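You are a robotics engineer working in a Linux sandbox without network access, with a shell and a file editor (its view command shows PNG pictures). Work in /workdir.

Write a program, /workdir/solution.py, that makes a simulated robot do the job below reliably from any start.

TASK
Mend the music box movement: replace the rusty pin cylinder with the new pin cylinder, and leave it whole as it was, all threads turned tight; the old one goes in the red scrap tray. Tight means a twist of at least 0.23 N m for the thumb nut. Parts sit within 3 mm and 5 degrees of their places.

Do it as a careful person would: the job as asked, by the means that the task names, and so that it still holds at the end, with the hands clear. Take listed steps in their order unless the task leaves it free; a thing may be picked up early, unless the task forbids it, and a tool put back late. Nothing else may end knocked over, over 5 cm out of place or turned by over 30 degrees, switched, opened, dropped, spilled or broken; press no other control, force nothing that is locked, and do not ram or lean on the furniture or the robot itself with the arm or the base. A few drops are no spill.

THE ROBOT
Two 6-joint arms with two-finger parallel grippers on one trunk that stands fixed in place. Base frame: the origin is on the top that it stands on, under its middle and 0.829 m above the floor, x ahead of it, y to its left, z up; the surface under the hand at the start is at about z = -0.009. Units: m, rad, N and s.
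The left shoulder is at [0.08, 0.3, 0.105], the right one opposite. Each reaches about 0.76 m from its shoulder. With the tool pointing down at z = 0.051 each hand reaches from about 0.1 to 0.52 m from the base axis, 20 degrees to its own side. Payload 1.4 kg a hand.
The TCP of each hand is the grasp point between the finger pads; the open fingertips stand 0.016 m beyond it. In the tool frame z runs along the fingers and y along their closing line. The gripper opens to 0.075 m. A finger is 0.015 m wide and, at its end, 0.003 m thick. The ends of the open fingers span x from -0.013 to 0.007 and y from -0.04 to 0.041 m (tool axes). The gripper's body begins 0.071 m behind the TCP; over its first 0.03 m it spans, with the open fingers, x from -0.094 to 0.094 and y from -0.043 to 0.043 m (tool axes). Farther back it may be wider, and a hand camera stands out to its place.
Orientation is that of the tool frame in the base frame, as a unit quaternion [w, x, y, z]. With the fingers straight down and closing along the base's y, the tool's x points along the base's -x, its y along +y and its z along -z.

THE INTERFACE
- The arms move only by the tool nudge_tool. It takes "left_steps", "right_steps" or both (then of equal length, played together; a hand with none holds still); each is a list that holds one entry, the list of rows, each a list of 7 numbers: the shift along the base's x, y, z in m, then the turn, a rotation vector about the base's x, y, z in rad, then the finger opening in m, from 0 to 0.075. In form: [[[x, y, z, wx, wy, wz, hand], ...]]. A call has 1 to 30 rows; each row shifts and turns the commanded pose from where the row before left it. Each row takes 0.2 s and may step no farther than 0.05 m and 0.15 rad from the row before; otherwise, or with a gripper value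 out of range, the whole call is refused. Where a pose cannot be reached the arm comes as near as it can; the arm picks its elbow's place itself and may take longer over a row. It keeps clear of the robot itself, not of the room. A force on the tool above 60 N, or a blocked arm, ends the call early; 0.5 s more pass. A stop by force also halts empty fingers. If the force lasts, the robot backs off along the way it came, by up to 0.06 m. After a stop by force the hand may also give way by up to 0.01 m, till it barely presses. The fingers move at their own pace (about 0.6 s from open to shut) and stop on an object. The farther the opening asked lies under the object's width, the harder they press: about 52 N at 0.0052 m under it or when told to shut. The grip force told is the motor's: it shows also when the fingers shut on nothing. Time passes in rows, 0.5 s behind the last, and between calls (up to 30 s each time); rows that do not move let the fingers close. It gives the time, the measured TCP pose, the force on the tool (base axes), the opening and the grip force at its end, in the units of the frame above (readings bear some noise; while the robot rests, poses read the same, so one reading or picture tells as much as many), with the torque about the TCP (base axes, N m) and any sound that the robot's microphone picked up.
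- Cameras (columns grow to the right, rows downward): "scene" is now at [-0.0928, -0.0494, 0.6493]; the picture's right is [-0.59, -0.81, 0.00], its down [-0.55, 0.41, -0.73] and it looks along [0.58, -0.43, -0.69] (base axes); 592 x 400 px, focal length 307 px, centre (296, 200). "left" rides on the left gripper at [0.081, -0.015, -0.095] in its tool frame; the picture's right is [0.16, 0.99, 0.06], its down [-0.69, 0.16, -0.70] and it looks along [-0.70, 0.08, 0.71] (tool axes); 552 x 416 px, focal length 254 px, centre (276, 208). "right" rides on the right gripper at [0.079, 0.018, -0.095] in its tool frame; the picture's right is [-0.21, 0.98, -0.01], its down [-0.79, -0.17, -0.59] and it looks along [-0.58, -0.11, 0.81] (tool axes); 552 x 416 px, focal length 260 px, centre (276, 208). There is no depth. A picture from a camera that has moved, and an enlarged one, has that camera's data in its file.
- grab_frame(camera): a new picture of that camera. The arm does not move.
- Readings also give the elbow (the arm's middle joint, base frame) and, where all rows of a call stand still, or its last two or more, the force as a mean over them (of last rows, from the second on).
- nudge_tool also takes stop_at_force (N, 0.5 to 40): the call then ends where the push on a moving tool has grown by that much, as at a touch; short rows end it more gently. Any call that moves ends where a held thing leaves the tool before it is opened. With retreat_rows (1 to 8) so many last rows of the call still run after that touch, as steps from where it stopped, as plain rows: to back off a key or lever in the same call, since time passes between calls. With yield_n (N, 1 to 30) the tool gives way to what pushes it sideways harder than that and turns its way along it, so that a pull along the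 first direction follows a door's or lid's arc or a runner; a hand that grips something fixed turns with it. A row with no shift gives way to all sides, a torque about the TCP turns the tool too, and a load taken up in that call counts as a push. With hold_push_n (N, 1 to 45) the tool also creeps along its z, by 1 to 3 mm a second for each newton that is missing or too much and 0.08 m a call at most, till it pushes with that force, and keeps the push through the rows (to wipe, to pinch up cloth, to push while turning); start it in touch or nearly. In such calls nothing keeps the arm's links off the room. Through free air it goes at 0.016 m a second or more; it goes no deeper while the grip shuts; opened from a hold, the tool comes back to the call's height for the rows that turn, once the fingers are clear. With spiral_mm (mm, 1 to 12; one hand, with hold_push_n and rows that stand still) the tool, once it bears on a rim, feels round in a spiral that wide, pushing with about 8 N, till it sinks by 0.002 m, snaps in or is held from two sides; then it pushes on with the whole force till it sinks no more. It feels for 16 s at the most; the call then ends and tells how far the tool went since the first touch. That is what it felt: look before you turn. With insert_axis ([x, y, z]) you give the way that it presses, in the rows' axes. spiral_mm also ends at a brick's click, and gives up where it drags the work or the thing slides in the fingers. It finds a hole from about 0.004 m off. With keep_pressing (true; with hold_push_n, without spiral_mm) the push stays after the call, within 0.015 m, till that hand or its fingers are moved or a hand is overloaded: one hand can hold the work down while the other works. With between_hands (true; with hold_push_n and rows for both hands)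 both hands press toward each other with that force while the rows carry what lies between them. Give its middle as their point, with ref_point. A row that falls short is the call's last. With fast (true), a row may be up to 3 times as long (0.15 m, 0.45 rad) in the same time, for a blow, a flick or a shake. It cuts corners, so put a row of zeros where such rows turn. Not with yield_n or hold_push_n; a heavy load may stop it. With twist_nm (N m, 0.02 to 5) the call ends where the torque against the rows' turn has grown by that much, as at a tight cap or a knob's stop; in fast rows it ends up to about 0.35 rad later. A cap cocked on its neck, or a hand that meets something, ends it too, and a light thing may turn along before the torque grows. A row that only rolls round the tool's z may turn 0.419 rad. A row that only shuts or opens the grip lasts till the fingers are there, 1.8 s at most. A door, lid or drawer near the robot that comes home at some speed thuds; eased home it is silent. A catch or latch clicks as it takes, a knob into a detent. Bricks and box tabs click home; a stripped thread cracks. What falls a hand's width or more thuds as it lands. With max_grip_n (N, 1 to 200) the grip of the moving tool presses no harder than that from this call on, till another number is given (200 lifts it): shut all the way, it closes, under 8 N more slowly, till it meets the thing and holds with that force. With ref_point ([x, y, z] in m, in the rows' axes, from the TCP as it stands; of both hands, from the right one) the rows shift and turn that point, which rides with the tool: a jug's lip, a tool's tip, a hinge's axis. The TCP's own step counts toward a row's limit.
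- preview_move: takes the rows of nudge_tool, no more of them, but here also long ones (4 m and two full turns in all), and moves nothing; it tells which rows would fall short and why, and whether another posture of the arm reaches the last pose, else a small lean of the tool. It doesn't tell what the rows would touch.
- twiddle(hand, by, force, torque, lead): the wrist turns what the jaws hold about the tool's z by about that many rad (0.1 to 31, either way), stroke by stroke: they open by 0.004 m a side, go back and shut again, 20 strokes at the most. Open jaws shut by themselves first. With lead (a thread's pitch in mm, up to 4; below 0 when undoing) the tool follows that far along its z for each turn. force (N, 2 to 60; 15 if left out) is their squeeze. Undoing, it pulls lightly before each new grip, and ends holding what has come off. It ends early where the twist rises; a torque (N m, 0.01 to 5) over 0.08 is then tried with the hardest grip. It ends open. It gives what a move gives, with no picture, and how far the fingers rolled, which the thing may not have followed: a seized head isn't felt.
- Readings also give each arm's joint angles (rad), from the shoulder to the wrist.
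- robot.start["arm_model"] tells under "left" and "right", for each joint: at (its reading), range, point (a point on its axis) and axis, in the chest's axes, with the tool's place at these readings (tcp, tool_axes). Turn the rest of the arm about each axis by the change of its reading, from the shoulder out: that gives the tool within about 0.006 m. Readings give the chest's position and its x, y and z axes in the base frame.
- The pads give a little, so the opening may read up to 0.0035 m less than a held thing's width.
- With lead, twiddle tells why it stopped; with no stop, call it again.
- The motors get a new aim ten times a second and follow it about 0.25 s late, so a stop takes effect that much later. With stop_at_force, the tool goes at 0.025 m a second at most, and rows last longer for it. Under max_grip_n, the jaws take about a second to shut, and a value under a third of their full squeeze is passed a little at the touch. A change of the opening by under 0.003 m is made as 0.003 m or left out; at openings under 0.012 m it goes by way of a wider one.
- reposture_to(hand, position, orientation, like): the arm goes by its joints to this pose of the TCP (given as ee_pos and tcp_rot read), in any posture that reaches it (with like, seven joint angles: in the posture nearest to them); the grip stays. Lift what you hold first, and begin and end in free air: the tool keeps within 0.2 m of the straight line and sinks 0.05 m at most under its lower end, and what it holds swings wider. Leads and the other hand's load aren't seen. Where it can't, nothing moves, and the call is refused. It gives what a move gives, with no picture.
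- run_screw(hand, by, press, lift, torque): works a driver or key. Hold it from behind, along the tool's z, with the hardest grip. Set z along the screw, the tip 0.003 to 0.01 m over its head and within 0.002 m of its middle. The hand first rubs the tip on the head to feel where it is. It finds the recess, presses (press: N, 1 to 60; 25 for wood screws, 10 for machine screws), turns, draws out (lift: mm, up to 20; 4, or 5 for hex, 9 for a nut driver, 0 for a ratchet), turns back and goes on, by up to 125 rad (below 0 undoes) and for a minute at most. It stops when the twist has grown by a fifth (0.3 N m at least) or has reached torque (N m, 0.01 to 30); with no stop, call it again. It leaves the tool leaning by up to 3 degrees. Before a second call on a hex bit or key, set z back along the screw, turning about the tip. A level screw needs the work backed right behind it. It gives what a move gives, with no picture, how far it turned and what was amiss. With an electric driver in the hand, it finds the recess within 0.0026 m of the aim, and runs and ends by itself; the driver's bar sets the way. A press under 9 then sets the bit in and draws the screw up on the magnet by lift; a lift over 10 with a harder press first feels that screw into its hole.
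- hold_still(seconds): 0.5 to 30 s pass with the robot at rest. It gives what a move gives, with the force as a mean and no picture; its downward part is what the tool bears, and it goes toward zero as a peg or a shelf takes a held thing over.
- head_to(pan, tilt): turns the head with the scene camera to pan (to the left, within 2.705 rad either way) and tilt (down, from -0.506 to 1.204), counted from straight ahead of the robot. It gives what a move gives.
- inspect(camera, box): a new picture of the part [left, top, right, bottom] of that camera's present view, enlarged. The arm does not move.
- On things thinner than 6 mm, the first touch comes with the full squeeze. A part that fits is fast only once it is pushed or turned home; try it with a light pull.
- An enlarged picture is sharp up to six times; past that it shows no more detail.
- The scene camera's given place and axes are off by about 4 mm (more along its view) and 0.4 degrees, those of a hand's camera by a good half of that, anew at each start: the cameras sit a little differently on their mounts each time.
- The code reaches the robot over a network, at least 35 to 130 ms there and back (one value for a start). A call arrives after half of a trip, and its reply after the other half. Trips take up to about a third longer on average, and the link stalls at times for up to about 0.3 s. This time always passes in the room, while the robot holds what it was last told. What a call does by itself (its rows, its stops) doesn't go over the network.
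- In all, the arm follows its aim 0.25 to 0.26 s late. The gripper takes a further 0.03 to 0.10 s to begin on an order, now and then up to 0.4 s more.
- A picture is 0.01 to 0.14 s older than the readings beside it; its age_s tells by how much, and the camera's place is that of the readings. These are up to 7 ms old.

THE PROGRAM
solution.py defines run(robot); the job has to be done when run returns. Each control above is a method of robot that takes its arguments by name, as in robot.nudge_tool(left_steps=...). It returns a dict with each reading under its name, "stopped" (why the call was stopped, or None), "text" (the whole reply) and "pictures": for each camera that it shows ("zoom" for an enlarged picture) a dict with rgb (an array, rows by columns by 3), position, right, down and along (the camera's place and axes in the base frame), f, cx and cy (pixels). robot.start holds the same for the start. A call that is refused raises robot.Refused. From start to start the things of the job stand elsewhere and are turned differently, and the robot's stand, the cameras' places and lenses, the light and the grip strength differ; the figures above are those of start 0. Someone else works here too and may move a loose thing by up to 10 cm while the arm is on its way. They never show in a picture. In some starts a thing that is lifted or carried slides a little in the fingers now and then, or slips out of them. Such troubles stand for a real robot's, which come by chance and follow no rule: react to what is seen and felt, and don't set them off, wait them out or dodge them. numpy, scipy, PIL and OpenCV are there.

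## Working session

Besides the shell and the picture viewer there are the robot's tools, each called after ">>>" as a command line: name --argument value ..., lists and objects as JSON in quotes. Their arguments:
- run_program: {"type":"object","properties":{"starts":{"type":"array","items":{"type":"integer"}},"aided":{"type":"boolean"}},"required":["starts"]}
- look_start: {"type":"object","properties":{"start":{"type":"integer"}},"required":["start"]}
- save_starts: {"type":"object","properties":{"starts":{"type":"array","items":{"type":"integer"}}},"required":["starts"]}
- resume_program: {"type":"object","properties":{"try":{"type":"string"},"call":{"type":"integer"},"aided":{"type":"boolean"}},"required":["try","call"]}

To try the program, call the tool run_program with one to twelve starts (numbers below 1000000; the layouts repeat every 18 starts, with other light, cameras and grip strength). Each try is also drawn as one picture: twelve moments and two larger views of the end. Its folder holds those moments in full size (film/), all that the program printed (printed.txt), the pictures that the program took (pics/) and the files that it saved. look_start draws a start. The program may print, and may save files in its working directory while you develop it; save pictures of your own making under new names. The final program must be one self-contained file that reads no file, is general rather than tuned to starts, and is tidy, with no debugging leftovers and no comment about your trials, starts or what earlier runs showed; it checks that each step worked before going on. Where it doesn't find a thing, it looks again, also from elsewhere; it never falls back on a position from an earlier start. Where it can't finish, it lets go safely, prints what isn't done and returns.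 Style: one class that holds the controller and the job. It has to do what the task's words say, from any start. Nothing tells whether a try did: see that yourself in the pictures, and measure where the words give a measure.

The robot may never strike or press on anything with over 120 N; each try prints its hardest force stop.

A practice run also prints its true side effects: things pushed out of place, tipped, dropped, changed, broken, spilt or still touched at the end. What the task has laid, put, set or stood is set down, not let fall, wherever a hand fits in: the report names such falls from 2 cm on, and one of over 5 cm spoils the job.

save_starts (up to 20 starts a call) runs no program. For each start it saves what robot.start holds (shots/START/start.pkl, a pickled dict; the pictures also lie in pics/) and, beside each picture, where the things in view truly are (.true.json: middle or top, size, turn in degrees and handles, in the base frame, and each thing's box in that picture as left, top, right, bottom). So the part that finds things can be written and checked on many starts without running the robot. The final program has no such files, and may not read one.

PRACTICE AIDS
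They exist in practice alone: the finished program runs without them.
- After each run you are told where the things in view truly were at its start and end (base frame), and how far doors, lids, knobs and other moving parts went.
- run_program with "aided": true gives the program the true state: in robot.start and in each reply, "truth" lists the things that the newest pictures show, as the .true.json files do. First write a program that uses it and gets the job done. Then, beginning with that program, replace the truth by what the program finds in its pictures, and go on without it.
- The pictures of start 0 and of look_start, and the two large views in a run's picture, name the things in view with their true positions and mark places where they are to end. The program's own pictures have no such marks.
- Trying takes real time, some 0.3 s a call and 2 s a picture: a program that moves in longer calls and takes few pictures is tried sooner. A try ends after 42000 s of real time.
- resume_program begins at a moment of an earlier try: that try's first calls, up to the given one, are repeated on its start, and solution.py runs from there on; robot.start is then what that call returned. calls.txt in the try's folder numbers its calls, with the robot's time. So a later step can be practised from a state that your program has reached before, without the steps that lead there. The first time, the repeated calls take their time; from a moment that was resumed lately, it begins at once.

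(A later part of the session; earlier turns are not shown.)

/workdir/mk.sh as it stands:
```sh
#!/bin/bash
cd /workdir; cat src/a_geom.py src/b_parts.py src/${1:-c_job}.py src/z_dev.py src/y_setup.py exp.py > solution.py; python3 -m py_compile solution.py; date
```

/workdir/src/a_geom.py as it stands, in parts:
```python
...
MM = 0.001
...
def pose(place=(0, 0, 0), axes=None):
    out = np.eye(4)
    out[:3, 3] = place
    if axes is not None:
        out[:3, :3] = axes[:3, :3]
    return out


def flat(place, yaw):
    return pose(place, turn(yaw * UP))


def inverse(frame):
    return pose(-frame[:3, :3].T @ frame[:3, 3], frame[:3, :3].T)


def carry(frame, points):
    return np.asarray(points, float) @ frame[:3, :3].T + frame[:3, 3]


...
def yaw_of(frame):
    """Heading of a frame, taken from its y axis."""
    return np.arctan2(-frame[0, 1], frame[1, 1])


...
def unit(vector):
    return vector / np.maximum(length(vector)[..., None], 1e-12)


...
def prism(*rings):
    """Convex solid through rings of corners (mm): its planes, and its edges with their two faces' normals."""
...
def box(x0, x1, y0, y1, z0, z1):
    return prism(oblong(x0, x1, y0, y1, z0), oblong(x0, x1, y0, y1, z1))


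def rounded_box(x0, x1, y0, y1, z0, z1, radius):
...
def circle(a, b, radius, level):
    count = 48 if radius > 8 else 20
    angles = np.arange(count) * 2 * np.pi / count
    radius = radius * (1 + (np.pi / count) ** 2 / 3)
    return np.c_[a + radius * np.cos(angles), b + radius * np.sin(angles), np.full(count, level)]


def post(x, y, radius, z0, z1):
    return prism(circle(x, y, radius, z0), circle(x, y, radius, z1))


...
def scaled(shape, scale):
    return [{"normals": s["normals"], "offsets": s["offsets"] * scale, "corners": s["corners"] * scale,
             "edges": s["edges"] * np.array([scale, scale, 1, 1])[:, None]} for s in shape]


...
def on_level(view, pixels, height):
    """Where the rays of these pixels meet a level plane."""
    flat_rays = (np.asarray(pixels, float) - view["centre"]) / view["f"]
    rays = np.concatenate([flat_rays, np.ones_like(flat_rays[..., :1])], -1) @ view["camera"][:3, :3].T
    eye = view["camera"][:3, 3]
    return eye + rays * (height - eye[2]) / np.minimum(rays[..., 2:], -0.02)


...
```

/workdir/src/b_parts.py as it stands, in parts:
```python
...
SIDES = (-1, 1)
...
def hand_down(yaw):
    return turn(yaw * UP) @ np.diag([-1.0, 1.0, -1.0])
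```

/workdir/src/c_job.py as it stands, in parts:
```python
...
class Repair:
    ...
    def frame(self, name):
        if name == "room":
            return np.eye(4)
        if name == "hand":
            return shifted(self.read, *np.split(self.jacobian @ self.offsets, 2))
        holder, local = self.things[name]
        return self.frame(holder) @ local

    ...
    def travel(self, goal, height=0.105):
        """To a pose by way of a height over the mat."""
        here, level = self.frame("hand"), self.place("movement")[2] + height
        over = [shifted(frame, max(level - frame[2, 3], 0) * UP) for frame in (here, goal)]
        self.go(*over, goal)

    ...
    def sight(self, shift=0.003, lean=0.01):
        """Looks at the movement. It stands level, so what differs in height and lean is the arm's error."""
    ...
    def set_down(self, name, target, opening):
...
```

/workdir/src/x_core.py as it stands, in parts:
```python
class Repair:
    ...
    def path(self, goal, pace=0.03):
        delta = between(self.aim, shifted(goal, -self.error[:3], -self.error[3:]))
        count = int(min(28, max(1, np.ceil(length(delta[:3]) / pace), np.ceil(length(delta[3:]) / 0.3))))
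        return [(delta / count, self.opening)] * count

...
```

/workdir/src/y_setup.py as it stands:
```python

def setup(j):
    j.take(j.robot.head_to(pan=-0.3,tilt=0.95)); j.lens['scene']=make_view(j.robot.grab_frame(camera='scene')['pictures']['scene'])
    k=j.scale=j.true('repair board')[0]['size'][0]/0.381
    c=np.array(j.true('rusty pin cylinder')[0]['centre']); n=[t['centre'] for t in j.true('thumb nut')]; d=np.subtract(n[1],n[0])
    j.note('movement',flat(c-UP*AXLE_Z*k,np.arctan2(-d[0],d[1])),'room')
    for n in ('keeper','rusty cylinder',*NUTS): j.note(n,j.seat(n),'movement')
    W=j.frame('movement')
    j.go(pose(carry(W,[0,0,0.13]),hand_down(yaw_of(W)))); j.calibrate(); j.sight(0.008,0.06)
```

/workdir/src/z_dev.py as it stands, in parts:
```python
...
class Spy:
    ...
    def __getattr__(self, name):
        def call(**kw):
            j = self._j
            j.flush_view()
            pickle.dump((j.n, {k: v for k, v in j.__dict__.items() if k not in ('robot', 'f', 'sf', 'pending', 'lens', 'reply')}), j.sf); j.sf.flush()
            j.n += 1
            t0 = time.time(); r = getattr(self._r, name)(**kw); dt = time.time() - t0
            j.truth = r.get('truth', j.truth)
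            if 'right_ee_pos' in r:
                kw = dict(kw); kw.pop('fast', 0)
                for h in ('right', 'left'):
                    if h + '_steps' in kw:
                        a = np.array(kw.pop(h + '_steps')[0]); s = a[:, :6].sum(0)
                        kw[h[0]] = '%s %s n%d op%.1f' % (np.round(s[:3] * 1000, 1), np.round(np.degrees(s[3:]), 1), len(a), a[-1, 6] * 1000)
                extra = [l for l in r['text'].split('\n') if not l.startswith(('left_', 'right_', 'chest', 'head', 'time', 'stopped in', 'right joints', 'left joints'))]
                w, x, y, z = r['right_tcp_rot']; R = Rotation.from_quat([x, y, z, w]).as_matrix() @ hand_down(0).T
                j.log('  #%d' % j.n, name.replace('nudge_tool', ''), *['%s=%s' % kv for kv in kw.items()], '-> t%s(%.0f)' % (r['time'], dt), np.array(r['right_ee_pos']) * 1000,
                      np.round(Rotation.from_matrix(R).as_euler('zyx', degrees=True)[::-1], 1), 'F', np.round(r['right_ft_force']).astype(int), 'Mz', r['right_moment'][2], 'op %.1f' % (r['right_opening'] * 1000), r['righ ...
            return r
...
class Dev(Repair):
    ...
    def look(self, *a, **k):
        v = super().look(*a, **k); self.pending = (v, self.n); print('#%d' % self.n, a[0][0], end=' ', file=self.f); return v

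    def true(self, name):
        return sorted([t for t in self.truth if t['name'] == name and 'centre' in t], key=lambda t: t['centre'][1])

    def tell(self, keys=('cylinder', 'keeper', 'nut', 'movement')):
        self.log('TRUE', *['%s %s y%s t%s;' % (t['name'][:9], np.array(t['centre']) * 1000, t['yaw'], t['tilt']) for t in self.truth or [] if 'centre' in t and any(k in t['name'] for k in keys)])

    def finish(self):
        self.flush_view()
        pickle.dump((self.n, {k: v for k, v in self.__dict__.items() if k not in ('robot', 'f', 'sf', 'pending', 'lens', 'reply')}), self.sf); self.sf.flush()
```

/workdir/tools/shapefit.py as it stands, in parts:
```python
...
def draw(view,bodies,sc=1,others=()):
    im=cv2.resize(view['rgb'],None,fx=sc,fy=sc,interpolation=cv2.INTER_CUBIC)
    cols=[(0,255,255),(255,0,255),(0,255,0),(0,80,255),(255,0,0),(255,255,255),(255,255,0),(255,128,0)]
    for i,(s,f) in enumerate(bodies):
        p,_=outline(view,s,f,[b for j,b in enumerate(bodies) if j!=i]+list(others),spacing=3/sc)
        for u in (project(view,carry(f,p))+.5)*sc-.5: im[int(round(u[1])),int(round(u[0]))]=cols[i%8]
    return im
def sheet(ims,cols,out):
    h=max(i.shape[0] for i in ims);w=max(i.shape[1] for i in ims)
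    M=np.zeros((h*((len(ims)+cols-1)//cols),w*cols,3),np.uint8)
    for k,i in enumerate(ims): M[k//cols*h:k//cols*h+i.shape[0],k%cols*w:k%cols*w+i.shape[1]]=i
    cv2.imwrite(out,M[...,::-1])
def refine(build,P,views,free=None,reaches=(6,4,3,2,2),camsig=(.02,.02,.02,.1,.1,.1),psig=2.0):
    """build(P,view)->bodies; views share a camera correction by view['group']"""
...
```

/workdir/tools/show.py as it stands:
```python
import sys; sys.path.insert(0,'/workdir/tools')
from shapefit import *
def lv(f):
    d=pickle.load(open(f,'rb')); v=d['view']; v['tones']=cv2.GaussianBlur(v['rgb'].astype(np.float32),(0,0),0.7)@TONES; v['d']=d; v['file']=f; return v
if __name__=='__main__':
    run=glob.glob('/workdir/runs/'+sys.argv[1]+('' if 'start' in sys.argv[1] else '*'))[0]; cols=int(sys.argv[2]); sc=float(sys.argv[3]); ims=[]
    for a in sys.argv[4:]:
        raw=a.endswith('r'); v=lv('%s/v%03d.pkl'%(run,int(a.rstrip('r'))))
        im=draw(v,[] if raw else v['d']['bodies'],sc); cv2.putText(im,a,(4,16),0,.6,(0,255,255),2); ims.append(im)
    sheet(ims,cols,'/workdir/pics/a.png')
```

```bash
cd /workdir; ./lg 016 | grep -v '229\.\|228\.' | sed 's/new pin c[^;]*;//'
```

```text
 #1 head_to pan=-0.3 tilt=0.95 -> t1.3(1) [396.6 -295.1 123.8] [0.5 1 0] F [0 0 1] Mz 0.01 op 75.0 0.1 
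 #3 r=[-36.6 185.1 9] [-0.4 -1.1 8.3] n7 op60.0 -> t3.4(2) [357.4 -110.9 133.4] [0.5 -0.1 8.3] F [-5 -4 -3] Mz 0.05 op 60.1 0.0 
#4 r calib [2.8 -1.4 -2.9] 0.77
#5 r match movement [3 4.6 0.1] [0.5 -1.7 2] 0.78 hand [-6 2.4 130.2]
 #6 r=[10.3 -58.4 -31.1] [2.4 -0.6 -99.9] n8 op38.0 -> t6.0(2) [369.2 -166.3 100.6] [0.5 -1.1 -91] F [4 2 1] Mz 0.03 op 38.0 0.0 
#7 r match movement [0.7 -2.4 2.7] [-0.2 0.1 -0.1] 0.7 hand [55.7 -11.4 97.7]
match near nut [-0.1 -0.3 -0.1] [0 0 0] 0.84 hand [-5.4 -0.3 34]
 #8 r=[-1.9 -2.5 -26.8] [-0.6 0.1 0] n12 op38.0 -> t9.3(3) [367.4 -171.3 74.3] [0 -1.5 -91.5] F [-1 0 0] Mz -0.02 op 38.0 0.1 
#9 r match near nut [-0.2 -0.2 -0.1] [0 0 0] 0.76 hand [0.1 0.8 8.2]
#12 r match near nut [1.2 0.6 0.7] [0 0 0] 0.74 hand [-1.2 0.7 7]
#15 r match near nut [-0.5 -0.2 0.6] [0 0 0] 0.72 hand [0.5 -0.7 7.3]
#18 r match near nut [1.9 -0.4 0.5] [0 0 0] 0.7 hand [-0.9 1.4 8.5]
#21 r match near nut [-0.8 0.1 0.6] [0 0 0] 0.75 hand [0.3 -0.4 8.8]
#24 r match near nut [0.7 -0.4 0.9] [0 0 0] 0.72 hand [-0.3 1.8 7.2]
#27 r match near nut [-0.6 -0.8 0.3] [0 0 0] 0.74 hand [-0.4 -1 7]
#30 r match near nut [0.8 0.6 0.7] [0 0 0] 0.74 hand [0.3 0.5 8.6]
#33 r match near nut [-0.2 -0.6 0.8] [0 0 0] 0.75 hand [-1.1 0.9 8]
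#36 r match near nut [-0.7 0.7 0.4] [0 0 0] 0.75 hand [-0.1 -0.7 8]
#39 r match near nut [-0.3 -0.1 0.4] [0 0 0] 0.78 hand [0.9 -0.5 8.8]
 #40 r=[0 0 0] [-3.3 0.1 114.5] n8 op0.0 -> t83.6(7) [372 -171.1 82] [0.6 -2.6 22.2] F [-4 -2 -2] Mz -0.05 op 22.0 34.0 
 #41 r=[0 0 32] [0 0 0] n8 op0.0 -> t85.8(4) [368 -173.4 110.6] [0.2 -1.2 22.5] F [-2 -2 -2] Mz 0.0 op 22.0 34.4 
#42 r match near nut [0.5 -0.1 -0.1] [0.4 -0.2 0] 0.78 hand [1.1 -0.1 8.5]
TRUE  bearing k [369 -111 58] y-81.0 t0; thumb nut [351 -50 61] y94.0 t0; thumb nut [366 -177 96] y155.0 t1; rusty pin [360 -112 45] y-81.0 t0; music box [356 -113 33] y-81.0 t0;
 #43 r=[-89.8 -59 -78.2] [0.2 -0.7 -0.5] n8 op0.0 -> t88.2(4) [281.3 -231.8 42] [0.6 -2.9 22.3] F [2 2 3] Mz -0.03 op 22.0 34.8 
 #44 r=[-1.3 -0.7 -21.2] [-0.1 0 0] n6 op0.0 -> t90.0(4) [281 -231.5 22.3] [0.6 -2.8 22.3] F [1 1 5] Mz 0.02 op 22.0 34.7 
 #45 r=[0 0 39.7] [0 0 0] n4 op36.0 -> t91.5(3) [276.7 -233.4 49.7] [0 -1.4 22.3] F [0 0 -2] Mz -0.01 op 36.0 0.1 
#46 r match near nut [-1 0.1 1.4] [0 0 0] 0.81 hand [-3.4 -0.4 35.5]
TRUE  bearing k [369 -111 58] y-81.0 t0; thumb nut [351 -50 61] y94.0 t0; thumb nut [278 -234 8] y155.0 t0; rusty pin [360 -112 45] y-81.0 t0; music box [356 -113 33] y-81.0 t0;
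 #47 r=[67.7 184.8 44.9] [2.9 0.4 -96.1] n10 op38.0 -> t94.4(3) [345 -48.3 103.1] [0.3 -1.7 -73.6] F [2 0 2] Mz -0.02 op 39.0 0.0 
#48 r match movement [1.7 5.7 -0.1] [-0.3 0.1 1.1] 0.72 hand [-58.8 -1.6 97.8]
match far nut [-0.2 -1.8 0.5] [0 0 0] 0.79 hand [2.1 3.6 34.5]
 #49 r=[1.9 3.6 -22] [0.2 0.2 0] n12 op38.0 -> t97.7(3) [347.4 -45.3 76.9] [0 -1.5 -73.7] F [-2 -2 -1] Mz -0.05 op 39.0 0.1 
 #50 r=[0.4 0.6 -0.1] [0.1 0 0] n12 op38.0 -> t100.7(3) [347.2 -44.5 76.9] [0.1 -1.4 -73.3] F [-2 -2 -1] Mz 0.05 op 39.0 0.0 
#51 r match far nut [0.5 -0.7 0.7] [0 0 0] 0.58 hand [-1.2 1 7.3]
 #52 r=[0.1 -1.4 1.1] [-0.1 0 0] n12 op38.0 -> t103.8(3) [348.5 -45.2 77.5] [0 -1.1 -73.5] F [0 -1 1] Mz -0.02 op 39.0 0.1 
#53 r match far nut [0.6 -0.6 -0.1] [0 0 0] 0.56 hand [-0.7 0.7 7.8]
#56 r match far nut [-0.8 0.7 1] [0 0 0] 0.59 hand [-0.6 -0.1 6.1]
#59 r match far nut [-1.4 0.6 0.2] [0 0 0] 0.62 hand [0.3 -1.4 7.2]
#62 r match far nut [0.8 -0.3 0.8] [0 0 0] 0.62 hand [-0.5 0.2 7.4]
#65 r match far nut [-1.2 0 0.2] [0 0 0] 0.62 hand [0.6 -2.4 8.6]
#68 r match far nut [0.1 0.4 0.9] [0 0 0] 0.61 hand [0.7 1.4 8.4]
#71 r match far nut [-1.3 0.6 1] [0 0 0] 0.62 hand [0.7 -0.8 7.6]
#74 r match far nut [-0.8 -0.3 0.3] [0 0 0] 0.62 hand [0.4 -2 8.3]
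#77 r match far nut [0.8 0.8 -0.2] [0 0 0] 0.59 hand [0.5 0.9 8.7]
#80 r match far nut [-0.1 -0.8 0.3] [0 0 0] 0.63 hand [0.9 -0.4 8.3]
#83 r match far nut [-0.5 0.2 -0.3] [0 0 0] 0.59 hand [-0.4 0.4 8.9]
 #84 r=[0 0 0] [-3 -0.4 114.6] n8 op0.0 -> t177.9(6) [345.6 -43.2 86.8] [0.9 -1.7 40.4] F [-2 -1 -1] Mz -0.01 op 22.9 35.7 
 #85 r=[0 0 32] [0 0 0] n8 op0.0 -> t180.1(4) [344.9 -44.3 119.2] [0.7 -1.6 40.6] F [-4 -4 -3] Mz -0.02 op 22.9 35.3 
#86 r match far nut [0.4 -0.2 2.9] [0.6 1.6 0] 0.8 hand [-0.5 -0.2 8.8]
TRUE  bearing k [368 -108 58] y-79.0 t0; thumb nut [346 -50 103] y-23.0 t2; thumb nut [279 -234 8] y155.0 t0; rusty pin [359 -110 45] y-79.0 t0; music box [353 -111 33] y-79.0 t0;
 #87 r=[-71.9 -148.8 -78.8] [0.1 -1.8 -0.3] n10 op0.0 -> t182.8(5) [272.9 -191 43.2] [0.9 -3.7 40.5] F [-1 0 3] Mz -0.04 op 22.9 35.2 
 #88 r=[-1.8 -1.7 -22.7] [-0.3 0 0] n6 op0.0 -> t184.6(3) [272.5 -190.9 23.1] [0.6 -3.7 40.5] F [0 0 5] Mz -0.02 op 22.9 35.4 
 #89 r=[0 0 39.5] [0 0 0] n4 op36.0 -> t186.2(2) [268.9 -194.3 51.2] [-0.1 -2.6 40.6] F [0 0 -3] Mz -0.02 op 35.9 0.0 
#90 r match far nut [-0.5 -0.4 1.6] [0 0 0] 0.83 hand [-4.7 0.1 36.1]
TRUE  bearing k [368 -108 58] y-79.0 t0; thumb nut [271 -195 8] y-23.0 t0; thumb nut [279 -234 8] y155.0 t0; rusty pin [359 -110 45] y-79.0 t0; music box [353 -111 33] y-79.0 t0;
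 #91 r=[111.5 94.6 44.2] [1.2 1.8 -30.3] n8 op28.0 -> t188.5(2) [383.6 -101.8 103.1] [-0.1 -2.2 10.4] F [1 0 1] Mz 0.05 op 27.9 0.0 
#92 r match movement [-1.9 -2.2 -3.4] [0.6 -0.6 2] 0.74 hand [25.8 1.9 99.5]
match keeper [0.9 0.2 -0.2] [0 0 0] 0.73 hand [24.8 1.4 53.5]
 #93 r=[-0.8 0.1 -25.1] [0.6 -0.6 0] n12 op28.0 -> t191.8(3) [381.6 -99.8 71.6] [0.3 -1.7 10.4] F [2 2 0] Mz 0.0 op 27.9 0.1 
 #94 r=[-0.7 -0.5 1] [0.2 -0.2 -0.1] n12 op28.0 -> t194.8(3) [381.8 -100.2 73.3] [0.9 -2 10.3] F [1 1 0] Mz -0.03 op 27.9 0.0 
 #95 r=[-0.8 -0.3 0] [-0.1 0 -0.1] n12 op28.0 -> t197.8(3) [380.7 -100.7 74.2] [0.5 -2 10.1] F [0 1 0] Mz 0.01 op 27.9 0.0 
#96 r match keeper [1.5 -0.4 0.6] [0 0 0] 0.72 hand [21.5 -1.9 24.3]
 #97 r=[0 0 0] [0 0 0] n1 op0.0 -> t199.8(4) [379.9 -100.5 73.3] [0.4 -1.9 10.2] F [4 1 2] Mz -0.02 op 10.1 35.1 
 #98 r=[0 0 32] [0 0 0] n8 op0.0 -> t202.1(5) [380.2 -101.8 103] [0.4 -1.8 10.1] F [-6 -2 -4] Mz -0.05 op 10.4 36.9 
#99 r match keeper [-0.2 0.9 -0.2] [-0.5 -0.2 0] 0.78 hand [20.8 -1.1 23.8]
#100 r match movement [0.2 -1.3 0.6] [0 -0.1 0] 0.72 hand [22.3 -1.7 99.9]
TRUE  bearing k [369 -107 88] y-79.0 t0; thumb nut [271 -195 8] y-23.0 t0; thumb nut [279 -234 8] y155.0 t0; rusty pin [359 -110 45] y-79.0 t0; music box [353 -111 33] y-79.0 t0;
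 #101 r=[-117.2 7.4 -69.8] [0.2 0.6 -2.6] n8 op0.0 -> t204.7(4) [265.8 -90.6 41.5] [1.4 -2.2 7.6] F [1 0 2] Mz 0.02 op 10.4 36.3 
 #102 r=[-2.8 -4.6 -21.7] [0.4 0.2 0] n6 op0.0 -> t206.5(3) [262.9 -94.4 27.1] [1.4 -2.1 7.4] F [1 3 9] Mz -0.02 op 10.4 36.7 
 #103 r=[0 0 43.4] [0 0 0] n4 op28.0 -> t208.1(2) [258.8 -98.2 53.9] [0.5 -1 7.5] F [2 1 -1] Mz -0.01 op 28.3 0.1 
#104 r match keeper [-1.6 -0.8 1.9] [0 0 0.3] 0.76 hand [15.9 2.2 50.6]
TRUE  bearing k [251 -102 12] y-81.0 t0; thumb nut [271 -195 8] y-23.0 t0; thumb nut [279 -234 8] y155.0 t0; rusty pin [359 -110 45] y-79.0 t0; music box [353 -111 33] y-79.0 t0;
 #105 r=[95 -13.2 39] [-0.3 -0.4 2.8] n7 op70.0 -> t210.2(2) [352.2 -110.3 100.3] [0.8 -2.2 10.2] F [-5 -2 -3] Mz 0.01 op 69.9 0.1 
#106 r match movement [1.7 1.7 1.5] [0 0.3 -0.1] 0.7 hand [-6.8 2.7 97.5]
 #107 r=[2 3.5 5.1] [-3.8 -1.6 89.9] n8 op70.0 -> t212.8(2) [358.4 -108.5 101.7] [0.4 -1.3 99.7] F [4 2 2] Mz -0.09 op 69.9 0.1 
#108 r match movement [-0.6 6.3 1.4] [0.4 -0.3 0.4] 0.72 hand [-7.8 -2.5 96.9]
 #109 r=[-0.4 -2 1.6] [6.8 0.2 -170] n13 op70.0 -> t216.2(4) [357.8 -109.7 103.9] [0.8 -1.7 -69.2] F [4 1 1] Mz 0.07 op 69.9 0.1 
#110 r match movement [0.1 -6.1 0.6] [-0.2 0.4 -0.3] 0.77 hand [2.6 1 99.3]
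 #111 r=[-6.2 31 -15.6] [-4.7 -4.2 154.6] n12 op70.0 -> t219.4(3) [350.2 -78 86.5] [0.7 -1.1 84.2] F [5 4 1] Mz -0.01 op 69.9 0.1 
#112 r match movement [0.4 7.1 2.4] [0.9 -0.9 0.4] 0.55 hand [20.8 -12.6 78]
 #113 r=[11.5 -61.3 4.8] [7.1 2.1 -143.1] n11 op70.0 -> t222.4(3) [362.2 -138.8 94] [1.5 -2.2 -58] F [2 1 1] Mz 0.03 op 69.9 0.0 
#114 r match movement [0.7 -5.2 3] [-0.2 0.1 -0.5] 0.51 hand [30.4 13.2 85.2]
 #115 r=[-5.5 35.4 -4.5] [-6.4 -7.4 158.5] n12 op36.0 -> t225.8(3) [358 -103.6 89.7] [1 -2.4 99.7] F [0 0 -1] Mz -0.01 op 36.0 0.2 
#116 r match movement [1 4.6 2.2] [0.4 -0.4 0.3] 0.49 hand [-1.8 -1.8 76.7]
match rusty cylinder [-0.4 -2 -0.9] [0 0 0] 0.55 hand [0.9 -0.7 35.5]
 #118 r=[-0.1 -0.8 0.4] [0.1 -0.1 -0.2] n12 op36.0 -> t232.0(3) [359.2 -104.5 65.2] [2.4 -2.7 100.3] F [0 0 0] Mz 0.01 op 36.0 0.0 
#119 r match rusty cylinder [0.4 0.8 -3.5] [0 0 0] 0.56 hand [0.1 0.2 14.1]
 #120 r=[0.5 1.7 -3.7] [-0.1 0.1 0.2] n12 op36.0 -> t235.2(3) [359 -102.2 61.7] [2.2 -2.7 100.4] F [0 0 0] Mz -0.01 op 36.0 0.0 
 #121 r=[0 -1.2 0] [0 0 -0.1] n12 op36.0 -> t238.2(4) [358.3 -105 61.3] [1.9 -2.6 100.3] F [-2 -2 -2] Mz -0.02 op 36.0 0.1 
#122 r match rusty cylinder [0.4 1.1 -2.3] [0 0 0] 0.71 hand [-1.5 -1.2 12.6]
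 #123 r=[0.5 2.3 -2.3] [0 0 0.1] n12 op36.0 -> t241.3(3) [358.8 -103.4 58.2] [2.1 -2.5 100.3] F [-4 -3 -2] Mz -0.02 op 36.0 0.1 
#124 r match rusty cylinder [-0.3 -0.1 -0.2] [0 0 0] 0.74 hand [-0.3 -0.3 9.9]
 #125 r=[0 0 0] [0 0 0] n1 op0.0 -> t242.9(3) [358.6 -103.1 58.7] [2 -2.6 100.6] F [-2 -1 0] Mz 0.07 op 22.0 35.5 
 #126 r=[0 0 32] [0 0 0] n8 op0.0 -> t245.1(4) [359.2 -102.9 86] [1.5 -1.8 100.7] F [-1 1 -2] Mz 0.0 op 21.8 34.8 
#127 r match rusty cylinder [-0.6 0.8 -1.6] [-0.8 -0.3 -1] 0.73 hand [-0.8 -0.1 11.6]
#128 r match movement [-1.2 -0.5 -7.6] [-0.5 0.6 -0.2] 0.73 hand [-0.2 0.5 80.6]
TRUE  bearing k [251 -102 12] y-81.0 t0; thumb nut [271 -195 8] y-23.0 t0; thumb nut [279 -234 8] y155.0 t0; rusty pin [359 -109 72] y-80.0 t2; music box [354 -111 33] y-79.0 t0;
```

```bash
cd /workdir && python3 tools/show.py 016_start4 3 1 100 108r 112 116 124 128r
```

```text
(no output)
```

View /workdir/pics/a.png

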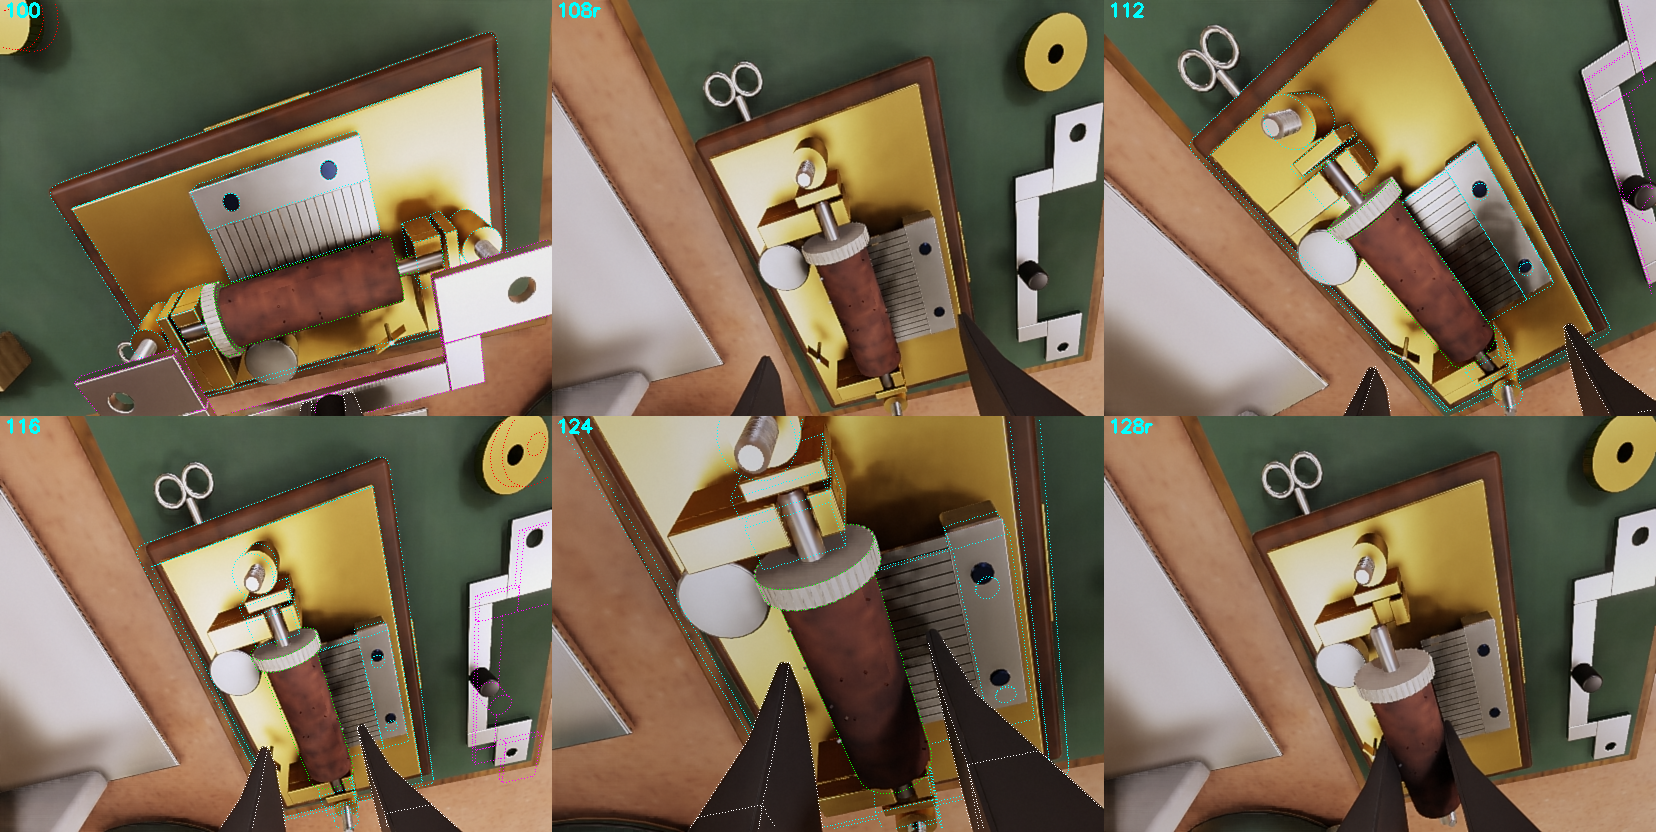

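```bash
cd /workdir && cat > exp.py <<'EOF'
def run(robot):
    j=Dev(robot,('016_start4',128)); k=j.scale; W=j.frame('movement')
    t=j.true('red scrap tray')[0]
    j.set_down('rusty cylinder',flat([t['centre'][0],t['centre'][1],W[2,3]+0.016],np.radians(t['yaw']+90)),0.034); j.tell(['rusty'])
    j.opening=0.07
    for p,a in (([0,0,0.09],1.57),([0,-0.04,0.075],1.57),([-0.01,0,0.085],0),([0,0,0.09],-1.4),([0,0,0.09],0.8)):
        j.travel(pose(carry(W,p),hand_down(yaw_of(W)+a))); j.sight(); W=j.frame('movement')
        for s in SIDES: j.look('right',carry(W,[[0,s*0.045,0.04],[0,s*0.063,0.062]]),0.01)
    j.finish()
EOF
./mk.sh
```

```text
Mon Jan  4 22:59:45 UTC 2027
```

>>> resume_program --try "016_start4" --call 128 --aided true

```text
start 4: the program crashed; ended at 246 s after 1 calls; force stops 0; side effects: music worn is still touched; picture: runs/017_start4/film.png
truly, at the start (base frame, m): new pin cylinder middle [0.395, -0.307, 0.025], turned -82.0 degrees; bearing keeper middle [0.369, -0.109, 0.059], turned -82.0 degrees; thumb nut middle [0.351, -0.048, 0.061], turned 93.0 degrees; thumb nut middle [0.369, -0.172, 0.059], turned -82.0 degrees; rusty pin cylinder middle [0.36, -0.11, 0.045], turned -82.0 degrees; red scrap tray top [0.301, -0.317, 0.006], turned -82.0 degrees; roller heater lid middle [0.471, 0.294, 0.096], turned to -0.0 degrees (shut 0.0, open 95.0); roller heater middle [0.472, 0.294, 0.03], turned -82.0 degrees; roller heater switch middle [0.413, 0.21, 0.023], turned to -0.0 degrees (shut 0.0, open 50.0); red scrap tray middle [0.301, -0.317, 0.01], turned -82.0 degrees; hot roller middle [0.294, 0.375, 0.025], turned 98.0 degrees; repair board middle [0.331, -0.196, 0.012], turned -82.0 degrees; hair dryer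 middle [0.282, 0.282, 0.03], turned -82.0 degrees; hair dryer cord middle [0.498, 0.446, 0.05]; curling wand cord middle [0.582, -0.358, 0.044]; cleaner start button middle [0.354, 0.474, 0.02], slid to -0.0 (shut 0.0, open 0.003)
truly, at the end (base frame, m): new pin cylinder middle [0.395, -0.307, 0.025], turned -82.0 degrees; bearing keeper middle [0.251, -0.102, 0.012], turned -81.0 degrees; thumb nut middle [0.271, -0.195, 0.008], turned -23.0 degrees; thumb nut middle [0.279, -0.234, 0.008], turned 155.0 degrees; rusty pin cylinder middle [0.359, -0.109, 0.072], turned -80.0 degrees; red scrap tray top [0.302, -0.322, 0.006], turned -82.0 degrees; music box movement middle [0.354, -0.111, 0.033], turned -79.0 degrees; roller heater lid middle [0.471, 0.294, 0.096], turned to -0.0 degrees (shut 0.0, open 95.0); repair board middle [0.332, -0.196, 0.012], turned -82.0 degrees; roller heater middle [0.472, 0.294, 0.03], turned -82.0 degrees; roller heater switch middle [0.413, 0.21, 0.023], turned to -0.0 degrees (shut 0.0, open 50.0); hot roller middle [0.294, 0.375, 0.025], turned 98.0 degrees; hair dryer middle [0.282, 0.282, 0.03], turned -82.0 degrees; wax heat dial middle [0.408, 0.058, 0.035], turned to 0.0 degrees (shut 0.0, open 140.0); hair dryer cord middle [0.498, 0.446, 0.05]; nail lamp middle [0.534, -0.136, 0.047], turned -82.0 degrees
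truly, parts that move: roller heater lid turns from 0 (shut) to 95 (open) degrees: -0 at the start, -0 to -0 on the way, -0 at the end; roller heater switch turns from 0 (shut) to 50 (open) degrees: -0 at the start, -0 to -0 on the way, -0 at the end; cleaner start button slides from 0 (shut) to 3 (open) mm: -0 at the start, -0 to -0 on the way, -0 at the end; wax heat dial turns from 0 (shut) to 140 (open) degrees: 0 at the start, 0 to 0 on the way, 0 at the end
Traceback (most recent call last):
  File "solution.py", line 660, in run
    t=j.true('red scrap tray')[0]
      ~~~~~~~~~~~~~~~~~~~~~~~~^^^
IndexError: list index out of range
```

```bash
cd /workdir; ./lg 017 | cut -c1-170; ls runs/017_start4/v*
```

```text
 #129 hold_still seconds=0.5 -> t246.4(2) [359.1 -103 86.1] [1.5 -2 100.7] F [-1 0 -3] Mz 0.05 op 21.8 34.2 ls: cannot access 'runs/017_start4/v*': No such file or directory
```

```bash
cd /workdir && sed -i "s/    t=j.true('red scrap tray')\[0\]/    t={'centre':[0.302,-0.322],'yaw':-82}/" exp.py && python3 - <<'EOF'
s=open('src/z_dev.py').read()
s=s.replace("j.truth = r.get('truth', j.truth)","new = r.get('truth') or []; j.truth = [t for t in j.truth or [] if t['name'] not in {u['name'] for u in new}] + new")
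open('src/z_dev.py','w').write(s)
EOF
./mk.sh
```

```text
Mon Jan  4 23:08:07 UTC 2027
```

>>> resume_program --try "016_start4" --call 128 --aided true

```text
start 4: the program ran to its end; ended at 266 s after 25 calls; force stops 0; side effects: none; picture: runs/018_start4/film.png
truly, at the start (base frame, m): new pin cylinder middle [0.395, -0.307, 0.025], turned -82.0 degrees; bearing keeper middle [0.369, -0.109, 0.059], turned -82.0 degrees; thumb nut middle [0.351, -0.048, 0.061], turned 93.0 degrees; thumb nut middle [0.369, -0.172, 0.059], turned -82.0 degrees; rusty pin cylinder middle [0.36, -0.11, 0.045], turned -82.0 degrees; red scrap tray top [0.301, -0.317, 0.006], turned -82.0 degrees; roller heater lid middle [0.471, 0.294, 0.096], turned to -0.0 degrees (shut 0.0, open 95.0); roller heater middle [0.472, 0.294, 0.03], turned -82.0 degrees; roller heater switch middle [0.413, 0.21, 0.023], turned to -0.0 degrees (shut 0.0, open 50.0); red scrap tray middle [0.301, -0.317, 0.01], turned -82.0 degrees; hot roller middle [0.294, 0.375, 0.025], turned 98.0 degrees; repair board middle [0.331, -0.196, 0.012], turned -82.0 degrees; hair dryer middle [0.282, 0.282, 0.03], turned -82.0 degrees; hair dryer cord middle [0.498, 0.446, 0.05]; curling wand cord middle [0.582, -0.358, 0.044]; cleaner start button middle [0.354, 0.474, 0.02], slid to -0.0 (shut 0.0, open 0.003)
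truly, at the end (base frame, m): new pin cylinder middle [0.395, -0.307, 0.025], turned -82.0 degrees; bearing keeper middle [0.251, -0.102, 0.012], turned -81.0 degrees; thumb nut middle [0.271, -0.195, 0.008], turned -23.0 degrees; thumb nut middle [0.279, -0.234, 0.008], turned 155.0 degrees; rusty pin cylinder middle [0.294, -0.324, 0.018], turned -85.0 degrees; red scrap tray top [0.302, -0.322, 0.006], turned -82.0 degrees; music box movement middle [0.354, -0.111, 0.033], turned -79.0 degrees; roller heater lid middle [0.471, 0.294, 0.096], turned to -0.0 degrees (shut 0.0, open 95.0); repair board middle [0.332, -0.196, 0.012], turned -82.0 degrees; roller heater middle [0.472, 0.294, 0.03], turned -82.0 degrees; hair dryer switch middle [0.295, 0.317, 0.042], turned to -0.0 degrees (shut 0.0, open 50.0); roller heater switch middle [0.413, 0.21, 0.023], turned to -0.0 degrees (shut 0.0, open 50.0); hot roller middle [0.294, 0.375, 0.025], turned 98.0 degrees; hair dryer middle [0.282, 0.282, 0.03], turned -82.0 degrees; wax heat dial middle [0.408, 0.058, 0.035], turned to 0.0 degrees (shut 0.0, open 140.0); hair dryer cord middle [0.498, 0.446, 0.05]
truly, parts that move: roller heater lid turns from 0 (shut) to 95 (open) degrees: -0 at the start, -0 to -0 on the way, -0 at the end; roller heater switch turns from 0 (shut) to 50 (open) degrees: -0 at the start, -0 to -0 on the way, -0 at the end; cleaner start button slides from 0 (shut) to 3 (open) mm: -0 at the start, -0 to -0 on the way, -0 at the end; wax heat dial turns from 0 (shut) to 140 (open) degrees: 0 at the start, 0 to 0 on the way, 0 at the end; hair dryer switch turns from 0 (shut) to 50 (open) degrees: -0 at the start, -0 to -0 on the way, -0 at the end
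```

```bash
cd /workdir; ./lg 018 | cut -c1-170
```

```text
 #129 hold_still seconds=0.5 -> t246.4(2) [359.1 -103 86.2] [1.5 -2 100.7] F [-1 0 -2] Mz 0.01 op 21.8 34.8 
 #130 r=[-64.5 -224.9 -48.8] [0.3 1.2 -3.9] n12 op0.0 -> t249.4(5) [297.3 -328.3 47] [2 -2.4 96.3] F [0 2 1] Mz -0.06 op 21.8 33.9 
 #131 r=[-3.8 4.9 -26.5] [-1.7 -0.5 0] n7 op0.0 -> t251.4(4) [295.5 -323.4 29.9] [0.4 -3 96.5] F [0 0 11] Mz 0.06 op 21.6 32.1 
 #132 r=[0 0 45.2] [0 0 0] n4 op34.0 -> t253.0(3) [290.4 -323.5 57.6] [0.3 -1.7 96.5] F [0 -1 -3] Mz -0.02 op 33.5 0.1 
#133 r match rusty cylinder [-0.6 1 2] [0 0 -0.7] 0.58 hand [-1.1 -6.1 38.6]
TRUE rusty pin [294 -324 18] y-85.0 t5;
 #134 r=[63.9 224.7 23.4] [-0.8 -0.5 6.7] n11 op70.0 -> t255.9(3) [356.6 -96 90] [1 -3.1 102.9] F [2 0 2] Mz -0.01 op 69.6 0.0 
#135 r match movement [-0.4 1.4 -0.6] [-0.3 0.1 0.2] 0.7 hand [4.8 1.1 85.5]
#136 r #137 r #138 r=[12.7 -41.7 -5.2] [1.3 0.7 0.2] n4 op70.0 -> t257.7(1) [370.1 -137.6 82.2] [1.4 -2.5 103] F [2 2 2] Mz -0.01 op 69.6 0.0 
#139 r match movement [1 -3.1 0.2] [-0.2 0.2 -0.3] 0.66 hand [-35.7 4.7 77.7]
#140 r #141 r #142 r=[-18.6 34.3 9.5] [4.2 1.6 -90.1] n8 op70.0 -> t260.2(2) [350.7 -103 96.2] [1.1 -2.6 13.7] F [0 1 1] Mz 0.03 op 69.6 0.1 
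#143 r match movement [-0.1 -3.4 -1.9] [-0.2 0.2 -0.1] 0.69 hand [-6.4 -4.9 93.3]
#144 r #145 r #146 r=[10.8 0.3 3.6] [3.5 1.2 -80.2] n7 op70.0 -> t262.6(2) [360.3 -103.6 92.5] [0.2 -1.4 -66.7] F [3 2 2] Mz 0.0 op 69.6 0.1 
#147 r match movement [-0.7 -0.9 1.6] [0.1 0.3 0] 0.72 hand [-1.6 -2.5 88.2]
#148 r #149 r #150 r=[-1.4 -1.1 0.8] [-3.6 -1.7 126] n10 op70.0 -> t265.6(3) [359.2 -107.2 92.4] [0.5 -1.4 58] F [4 2 2] Mz -0.02 op 69.6 0.1 
#151 r match movement [-0.1 3.8 -1] [0.2 -0.4 0.5] 0.74 hand [-4 1.8 88.3]
#152 r #153 r 
```

```bash
cd /workdir && python3 tools/show.py 018_start4 3 1 133r 135r 140r 144r 152r 137r
```

```text
(no output)
```

View /workdir/pics/a.png

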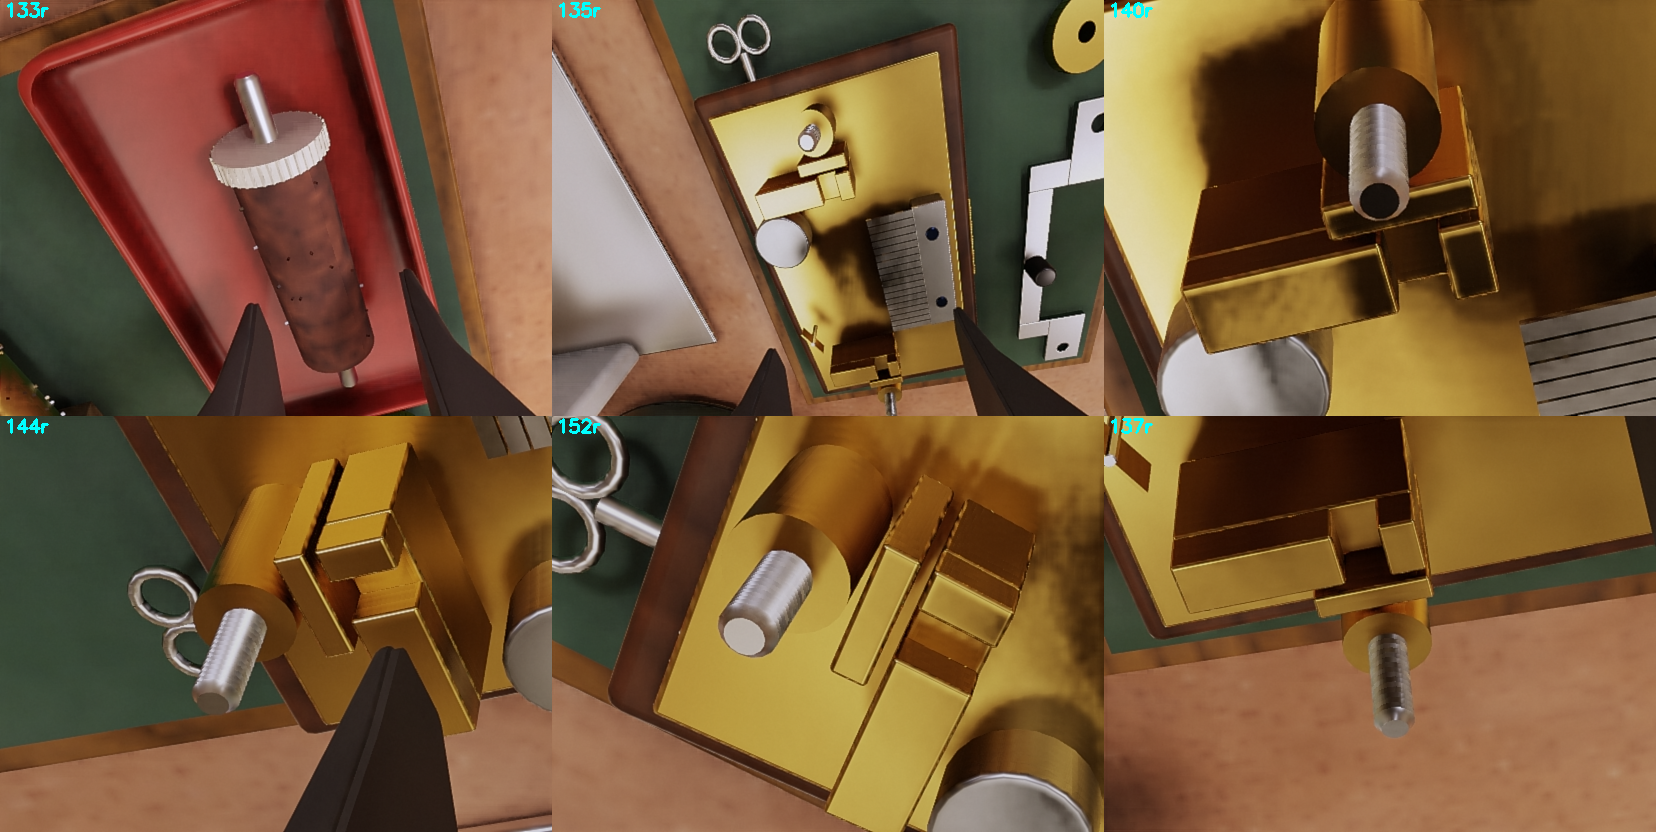

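```bash
cd /workdir && cat > /tmp/f5.py <<'EOF'
import sys; sys.path.insert(0,'/workdir/tools')
from show import *
k=lv('runs/018_start4/v135.pkl')['d']['scale']
P=dict(pr=6.6,pz=46.4,sr=3,sz=61,st=62,tr=2,slot=3.5,sb=39.6,fx0=-8.4,fx1=28.5,fy0=40.4,fy1=49.45,fz=46.3,wx=8.5,wy0=51.25,wy1=55.15,wz=46.3,dx=25,dy=-28,dr=10,dz=37,cx0=-42,cx1=-29.2,cx2=-10,cy0=-27.05,cy1=31.15,cz=33.8)
def mv(P):
    g=type('o',(),P)
    S=[rounded_box(-55.35, 44.9, -81.2, 81.2, 0.4, 18.9, 3.35),box(-47.5, 39.9, -73.9, 73.9, 21.1, 21.2),box(g.cx0,g.cx1,g.cy0,g.cy1,21.2,g.cz),box(g.cx1,g.cx2,g.cy0,g.cy1,g.cz-1.2,g.cz),*[post(-35.25, y, 2.75, 33.8, 34.3) for y in (-15.3, 19)],post(g.dx,g.dy,g.dr,21.2,g.dz)]
    for s in(-1,1):
        S+=[post(0,63*s,g.pr,21.2,g.pz),prism(circle(0,63*s,g.sr,g.pz),circle(0,63*s,g.sr,g.sz),circle(0,63*s,g.tr,g.st)),box(g.fx0,g.fx1,g.fy0*s,g.fy1*s,21.2,g.sb),box(g.fx0,-g.slot,g.fy0*s,g.fy1*s,g.sb,g.fz),box(g.slot,g.fx1,g.fy0*s,g.fy1*s,g.sb,g.fz),box(-g.wx,g.wx,g.wy0*s,g.wy1*s,21.2,g.wz)]
    return scaled(S,k)
V=[]
for g in (135,139,143,147,151):
    W=lv('runs/018_start4/v%03d.pkl'%g)['d']['at']['movement']
    for n in range(g,g+3):
        v=lv('runs/018_start4/v%03d.pkl'%n); v['camera']=inverse(W)@v['camera']; v['group']=g; v['key']=0; v['others']=[(v['d']['bodies'][-1][0],inverse(W)@v['d']['tool'])]; V.append(v)
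a,b=V[0],V[12]
def tri(pairs):
    A=np.zeros((3,3));B=np.zeros(3)
    for v,px in pairs:
        e=v['camera'][:3,3]; d=unit(on_level(v,px,0)-e); M=np.eye(3)-np.outer(d,d); A+=M; B+=M@e
    return np.linalg.solve(A,B)/k*1000
for z in (32,35,38,41): print(z,on_level(V[0],(230,243),z*k*MM)/k*1000,on_level(V[13],(478,355),z*k*MM)/k*1000, on_level(V[7],(503,228),z*k*MM)/k*1000)
P['dx'],P['dy'],_=on_level(V[0],(230,243),37*k*MM)/k*1000
build=lambda P,v:[(mv(P),np.eye(4))]
refine(build,P,V,reaches=(12,8,6,4,3,2,2),camsig=(.002,.002,.002,.01,.01,.01))
sheet([draw(V[i],build(P,0),1,V[i]['others']) for i in (4,7,13)],3,'pics/a.png')
# keeper
K=dict(bx0=17.15,bx1=28.5,by=39.3,t=4.2,kx=22.85,kr=5.5,kz=19.2,ex=10.45,ey=72.45,ly=50.4,hr=3.8,hy=63,hx=0)
def kp(P):
    g=type('o',(),P)
    return scaled([box(g.bx0,g.bx1,-g.by,g.by,0,g.t),post(g.kx,0,g.kr,g.t,g.kz),*[x for s in(-1,1) for x in (box(-g.ex,g.ex,g.by*s,g.ey*s,0,g.t),box(g.ex,g.bx1,g.by*s,g.ly*s,0,g.t),post(g.hx,g.hy*s,g.hr,g.t-1,g.t+.01))]],k)
U=[]
for n in (99,100,104,106):
    v=lv('runs/016_start4/v%03d.pkl'%n); W=v['d']['at']['keeper']
    if n==106: continue
    v['camera']=inverse(W)@v['camera']; v['group']=n; v['key']=0; v['others']=[(v['d']['bodies'][-1][0],inverse(W)@v['d']['tool'])]; U.append(v)
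refine(lambda P,v:[(kp(P),np.eye(4))],K,U,free=['hr','hy','hx'],camsig=(.002,.002,.002,.01,.01,.01))
EOF
python3 /tmp/f5.py
```

```text
32 [ 28.12 -25.59  32.  ] [ 16.77 -28.13  32.  ] [ 22.87 -36.23  32.  ]
35 [ 27.19 -26.6   35.  ] [ 15.08 -28.55  35.  ] [ 20.63 -35.18  35.  ]
38 [ 26.25 -27.62  38.  ] [ 13.39 -28.97  38.  ] [ 18.4  -34.13  38.  ]
41 [ 25.31 -28.63  41.  ] [ 11.7  -29.39  41.  ] [ 16.16 -33.08  41.  ]
reach 12 support 0.553 med 0.72
reach 8 support 0.614 med 0.60
reach 6 support 0.634 med 0.55
reach 4 support 0.653 med 0.49
reach 3 support 0.659 med 0.46
reach 2 support 0.662 med 0.42
reach 2 support 0.662 med 0.40
pr=6.68, pz=46.10, sr=2.85, sz=60.75, st=62.34, tr=1.93, slot=3.45, sb=39.57, fx0=-8.34, fx1=26.57, fy0=40.44, fy1=49.65, fz=45.83, wx=8.27, wy0=51.38, wy1=55.25, wz=45.85, dx=27.32, dy=-25.96, dr=11.02, dz=33.99, cx0=-41.83, cx1=-29.08, cx2=-9.49, cy0=-27.18, cy1=30.90, cz=33.63
reach 6 support 0.747 med 0.30
reach 4 support 0.781 med 0.25
reach 3 support 0.786 med 0.24
reach 2 support 0.786 med 0.24
reach 2 support 0.786 med 0.24
hr=3.72, hy=63.06, hx=-0.03
```

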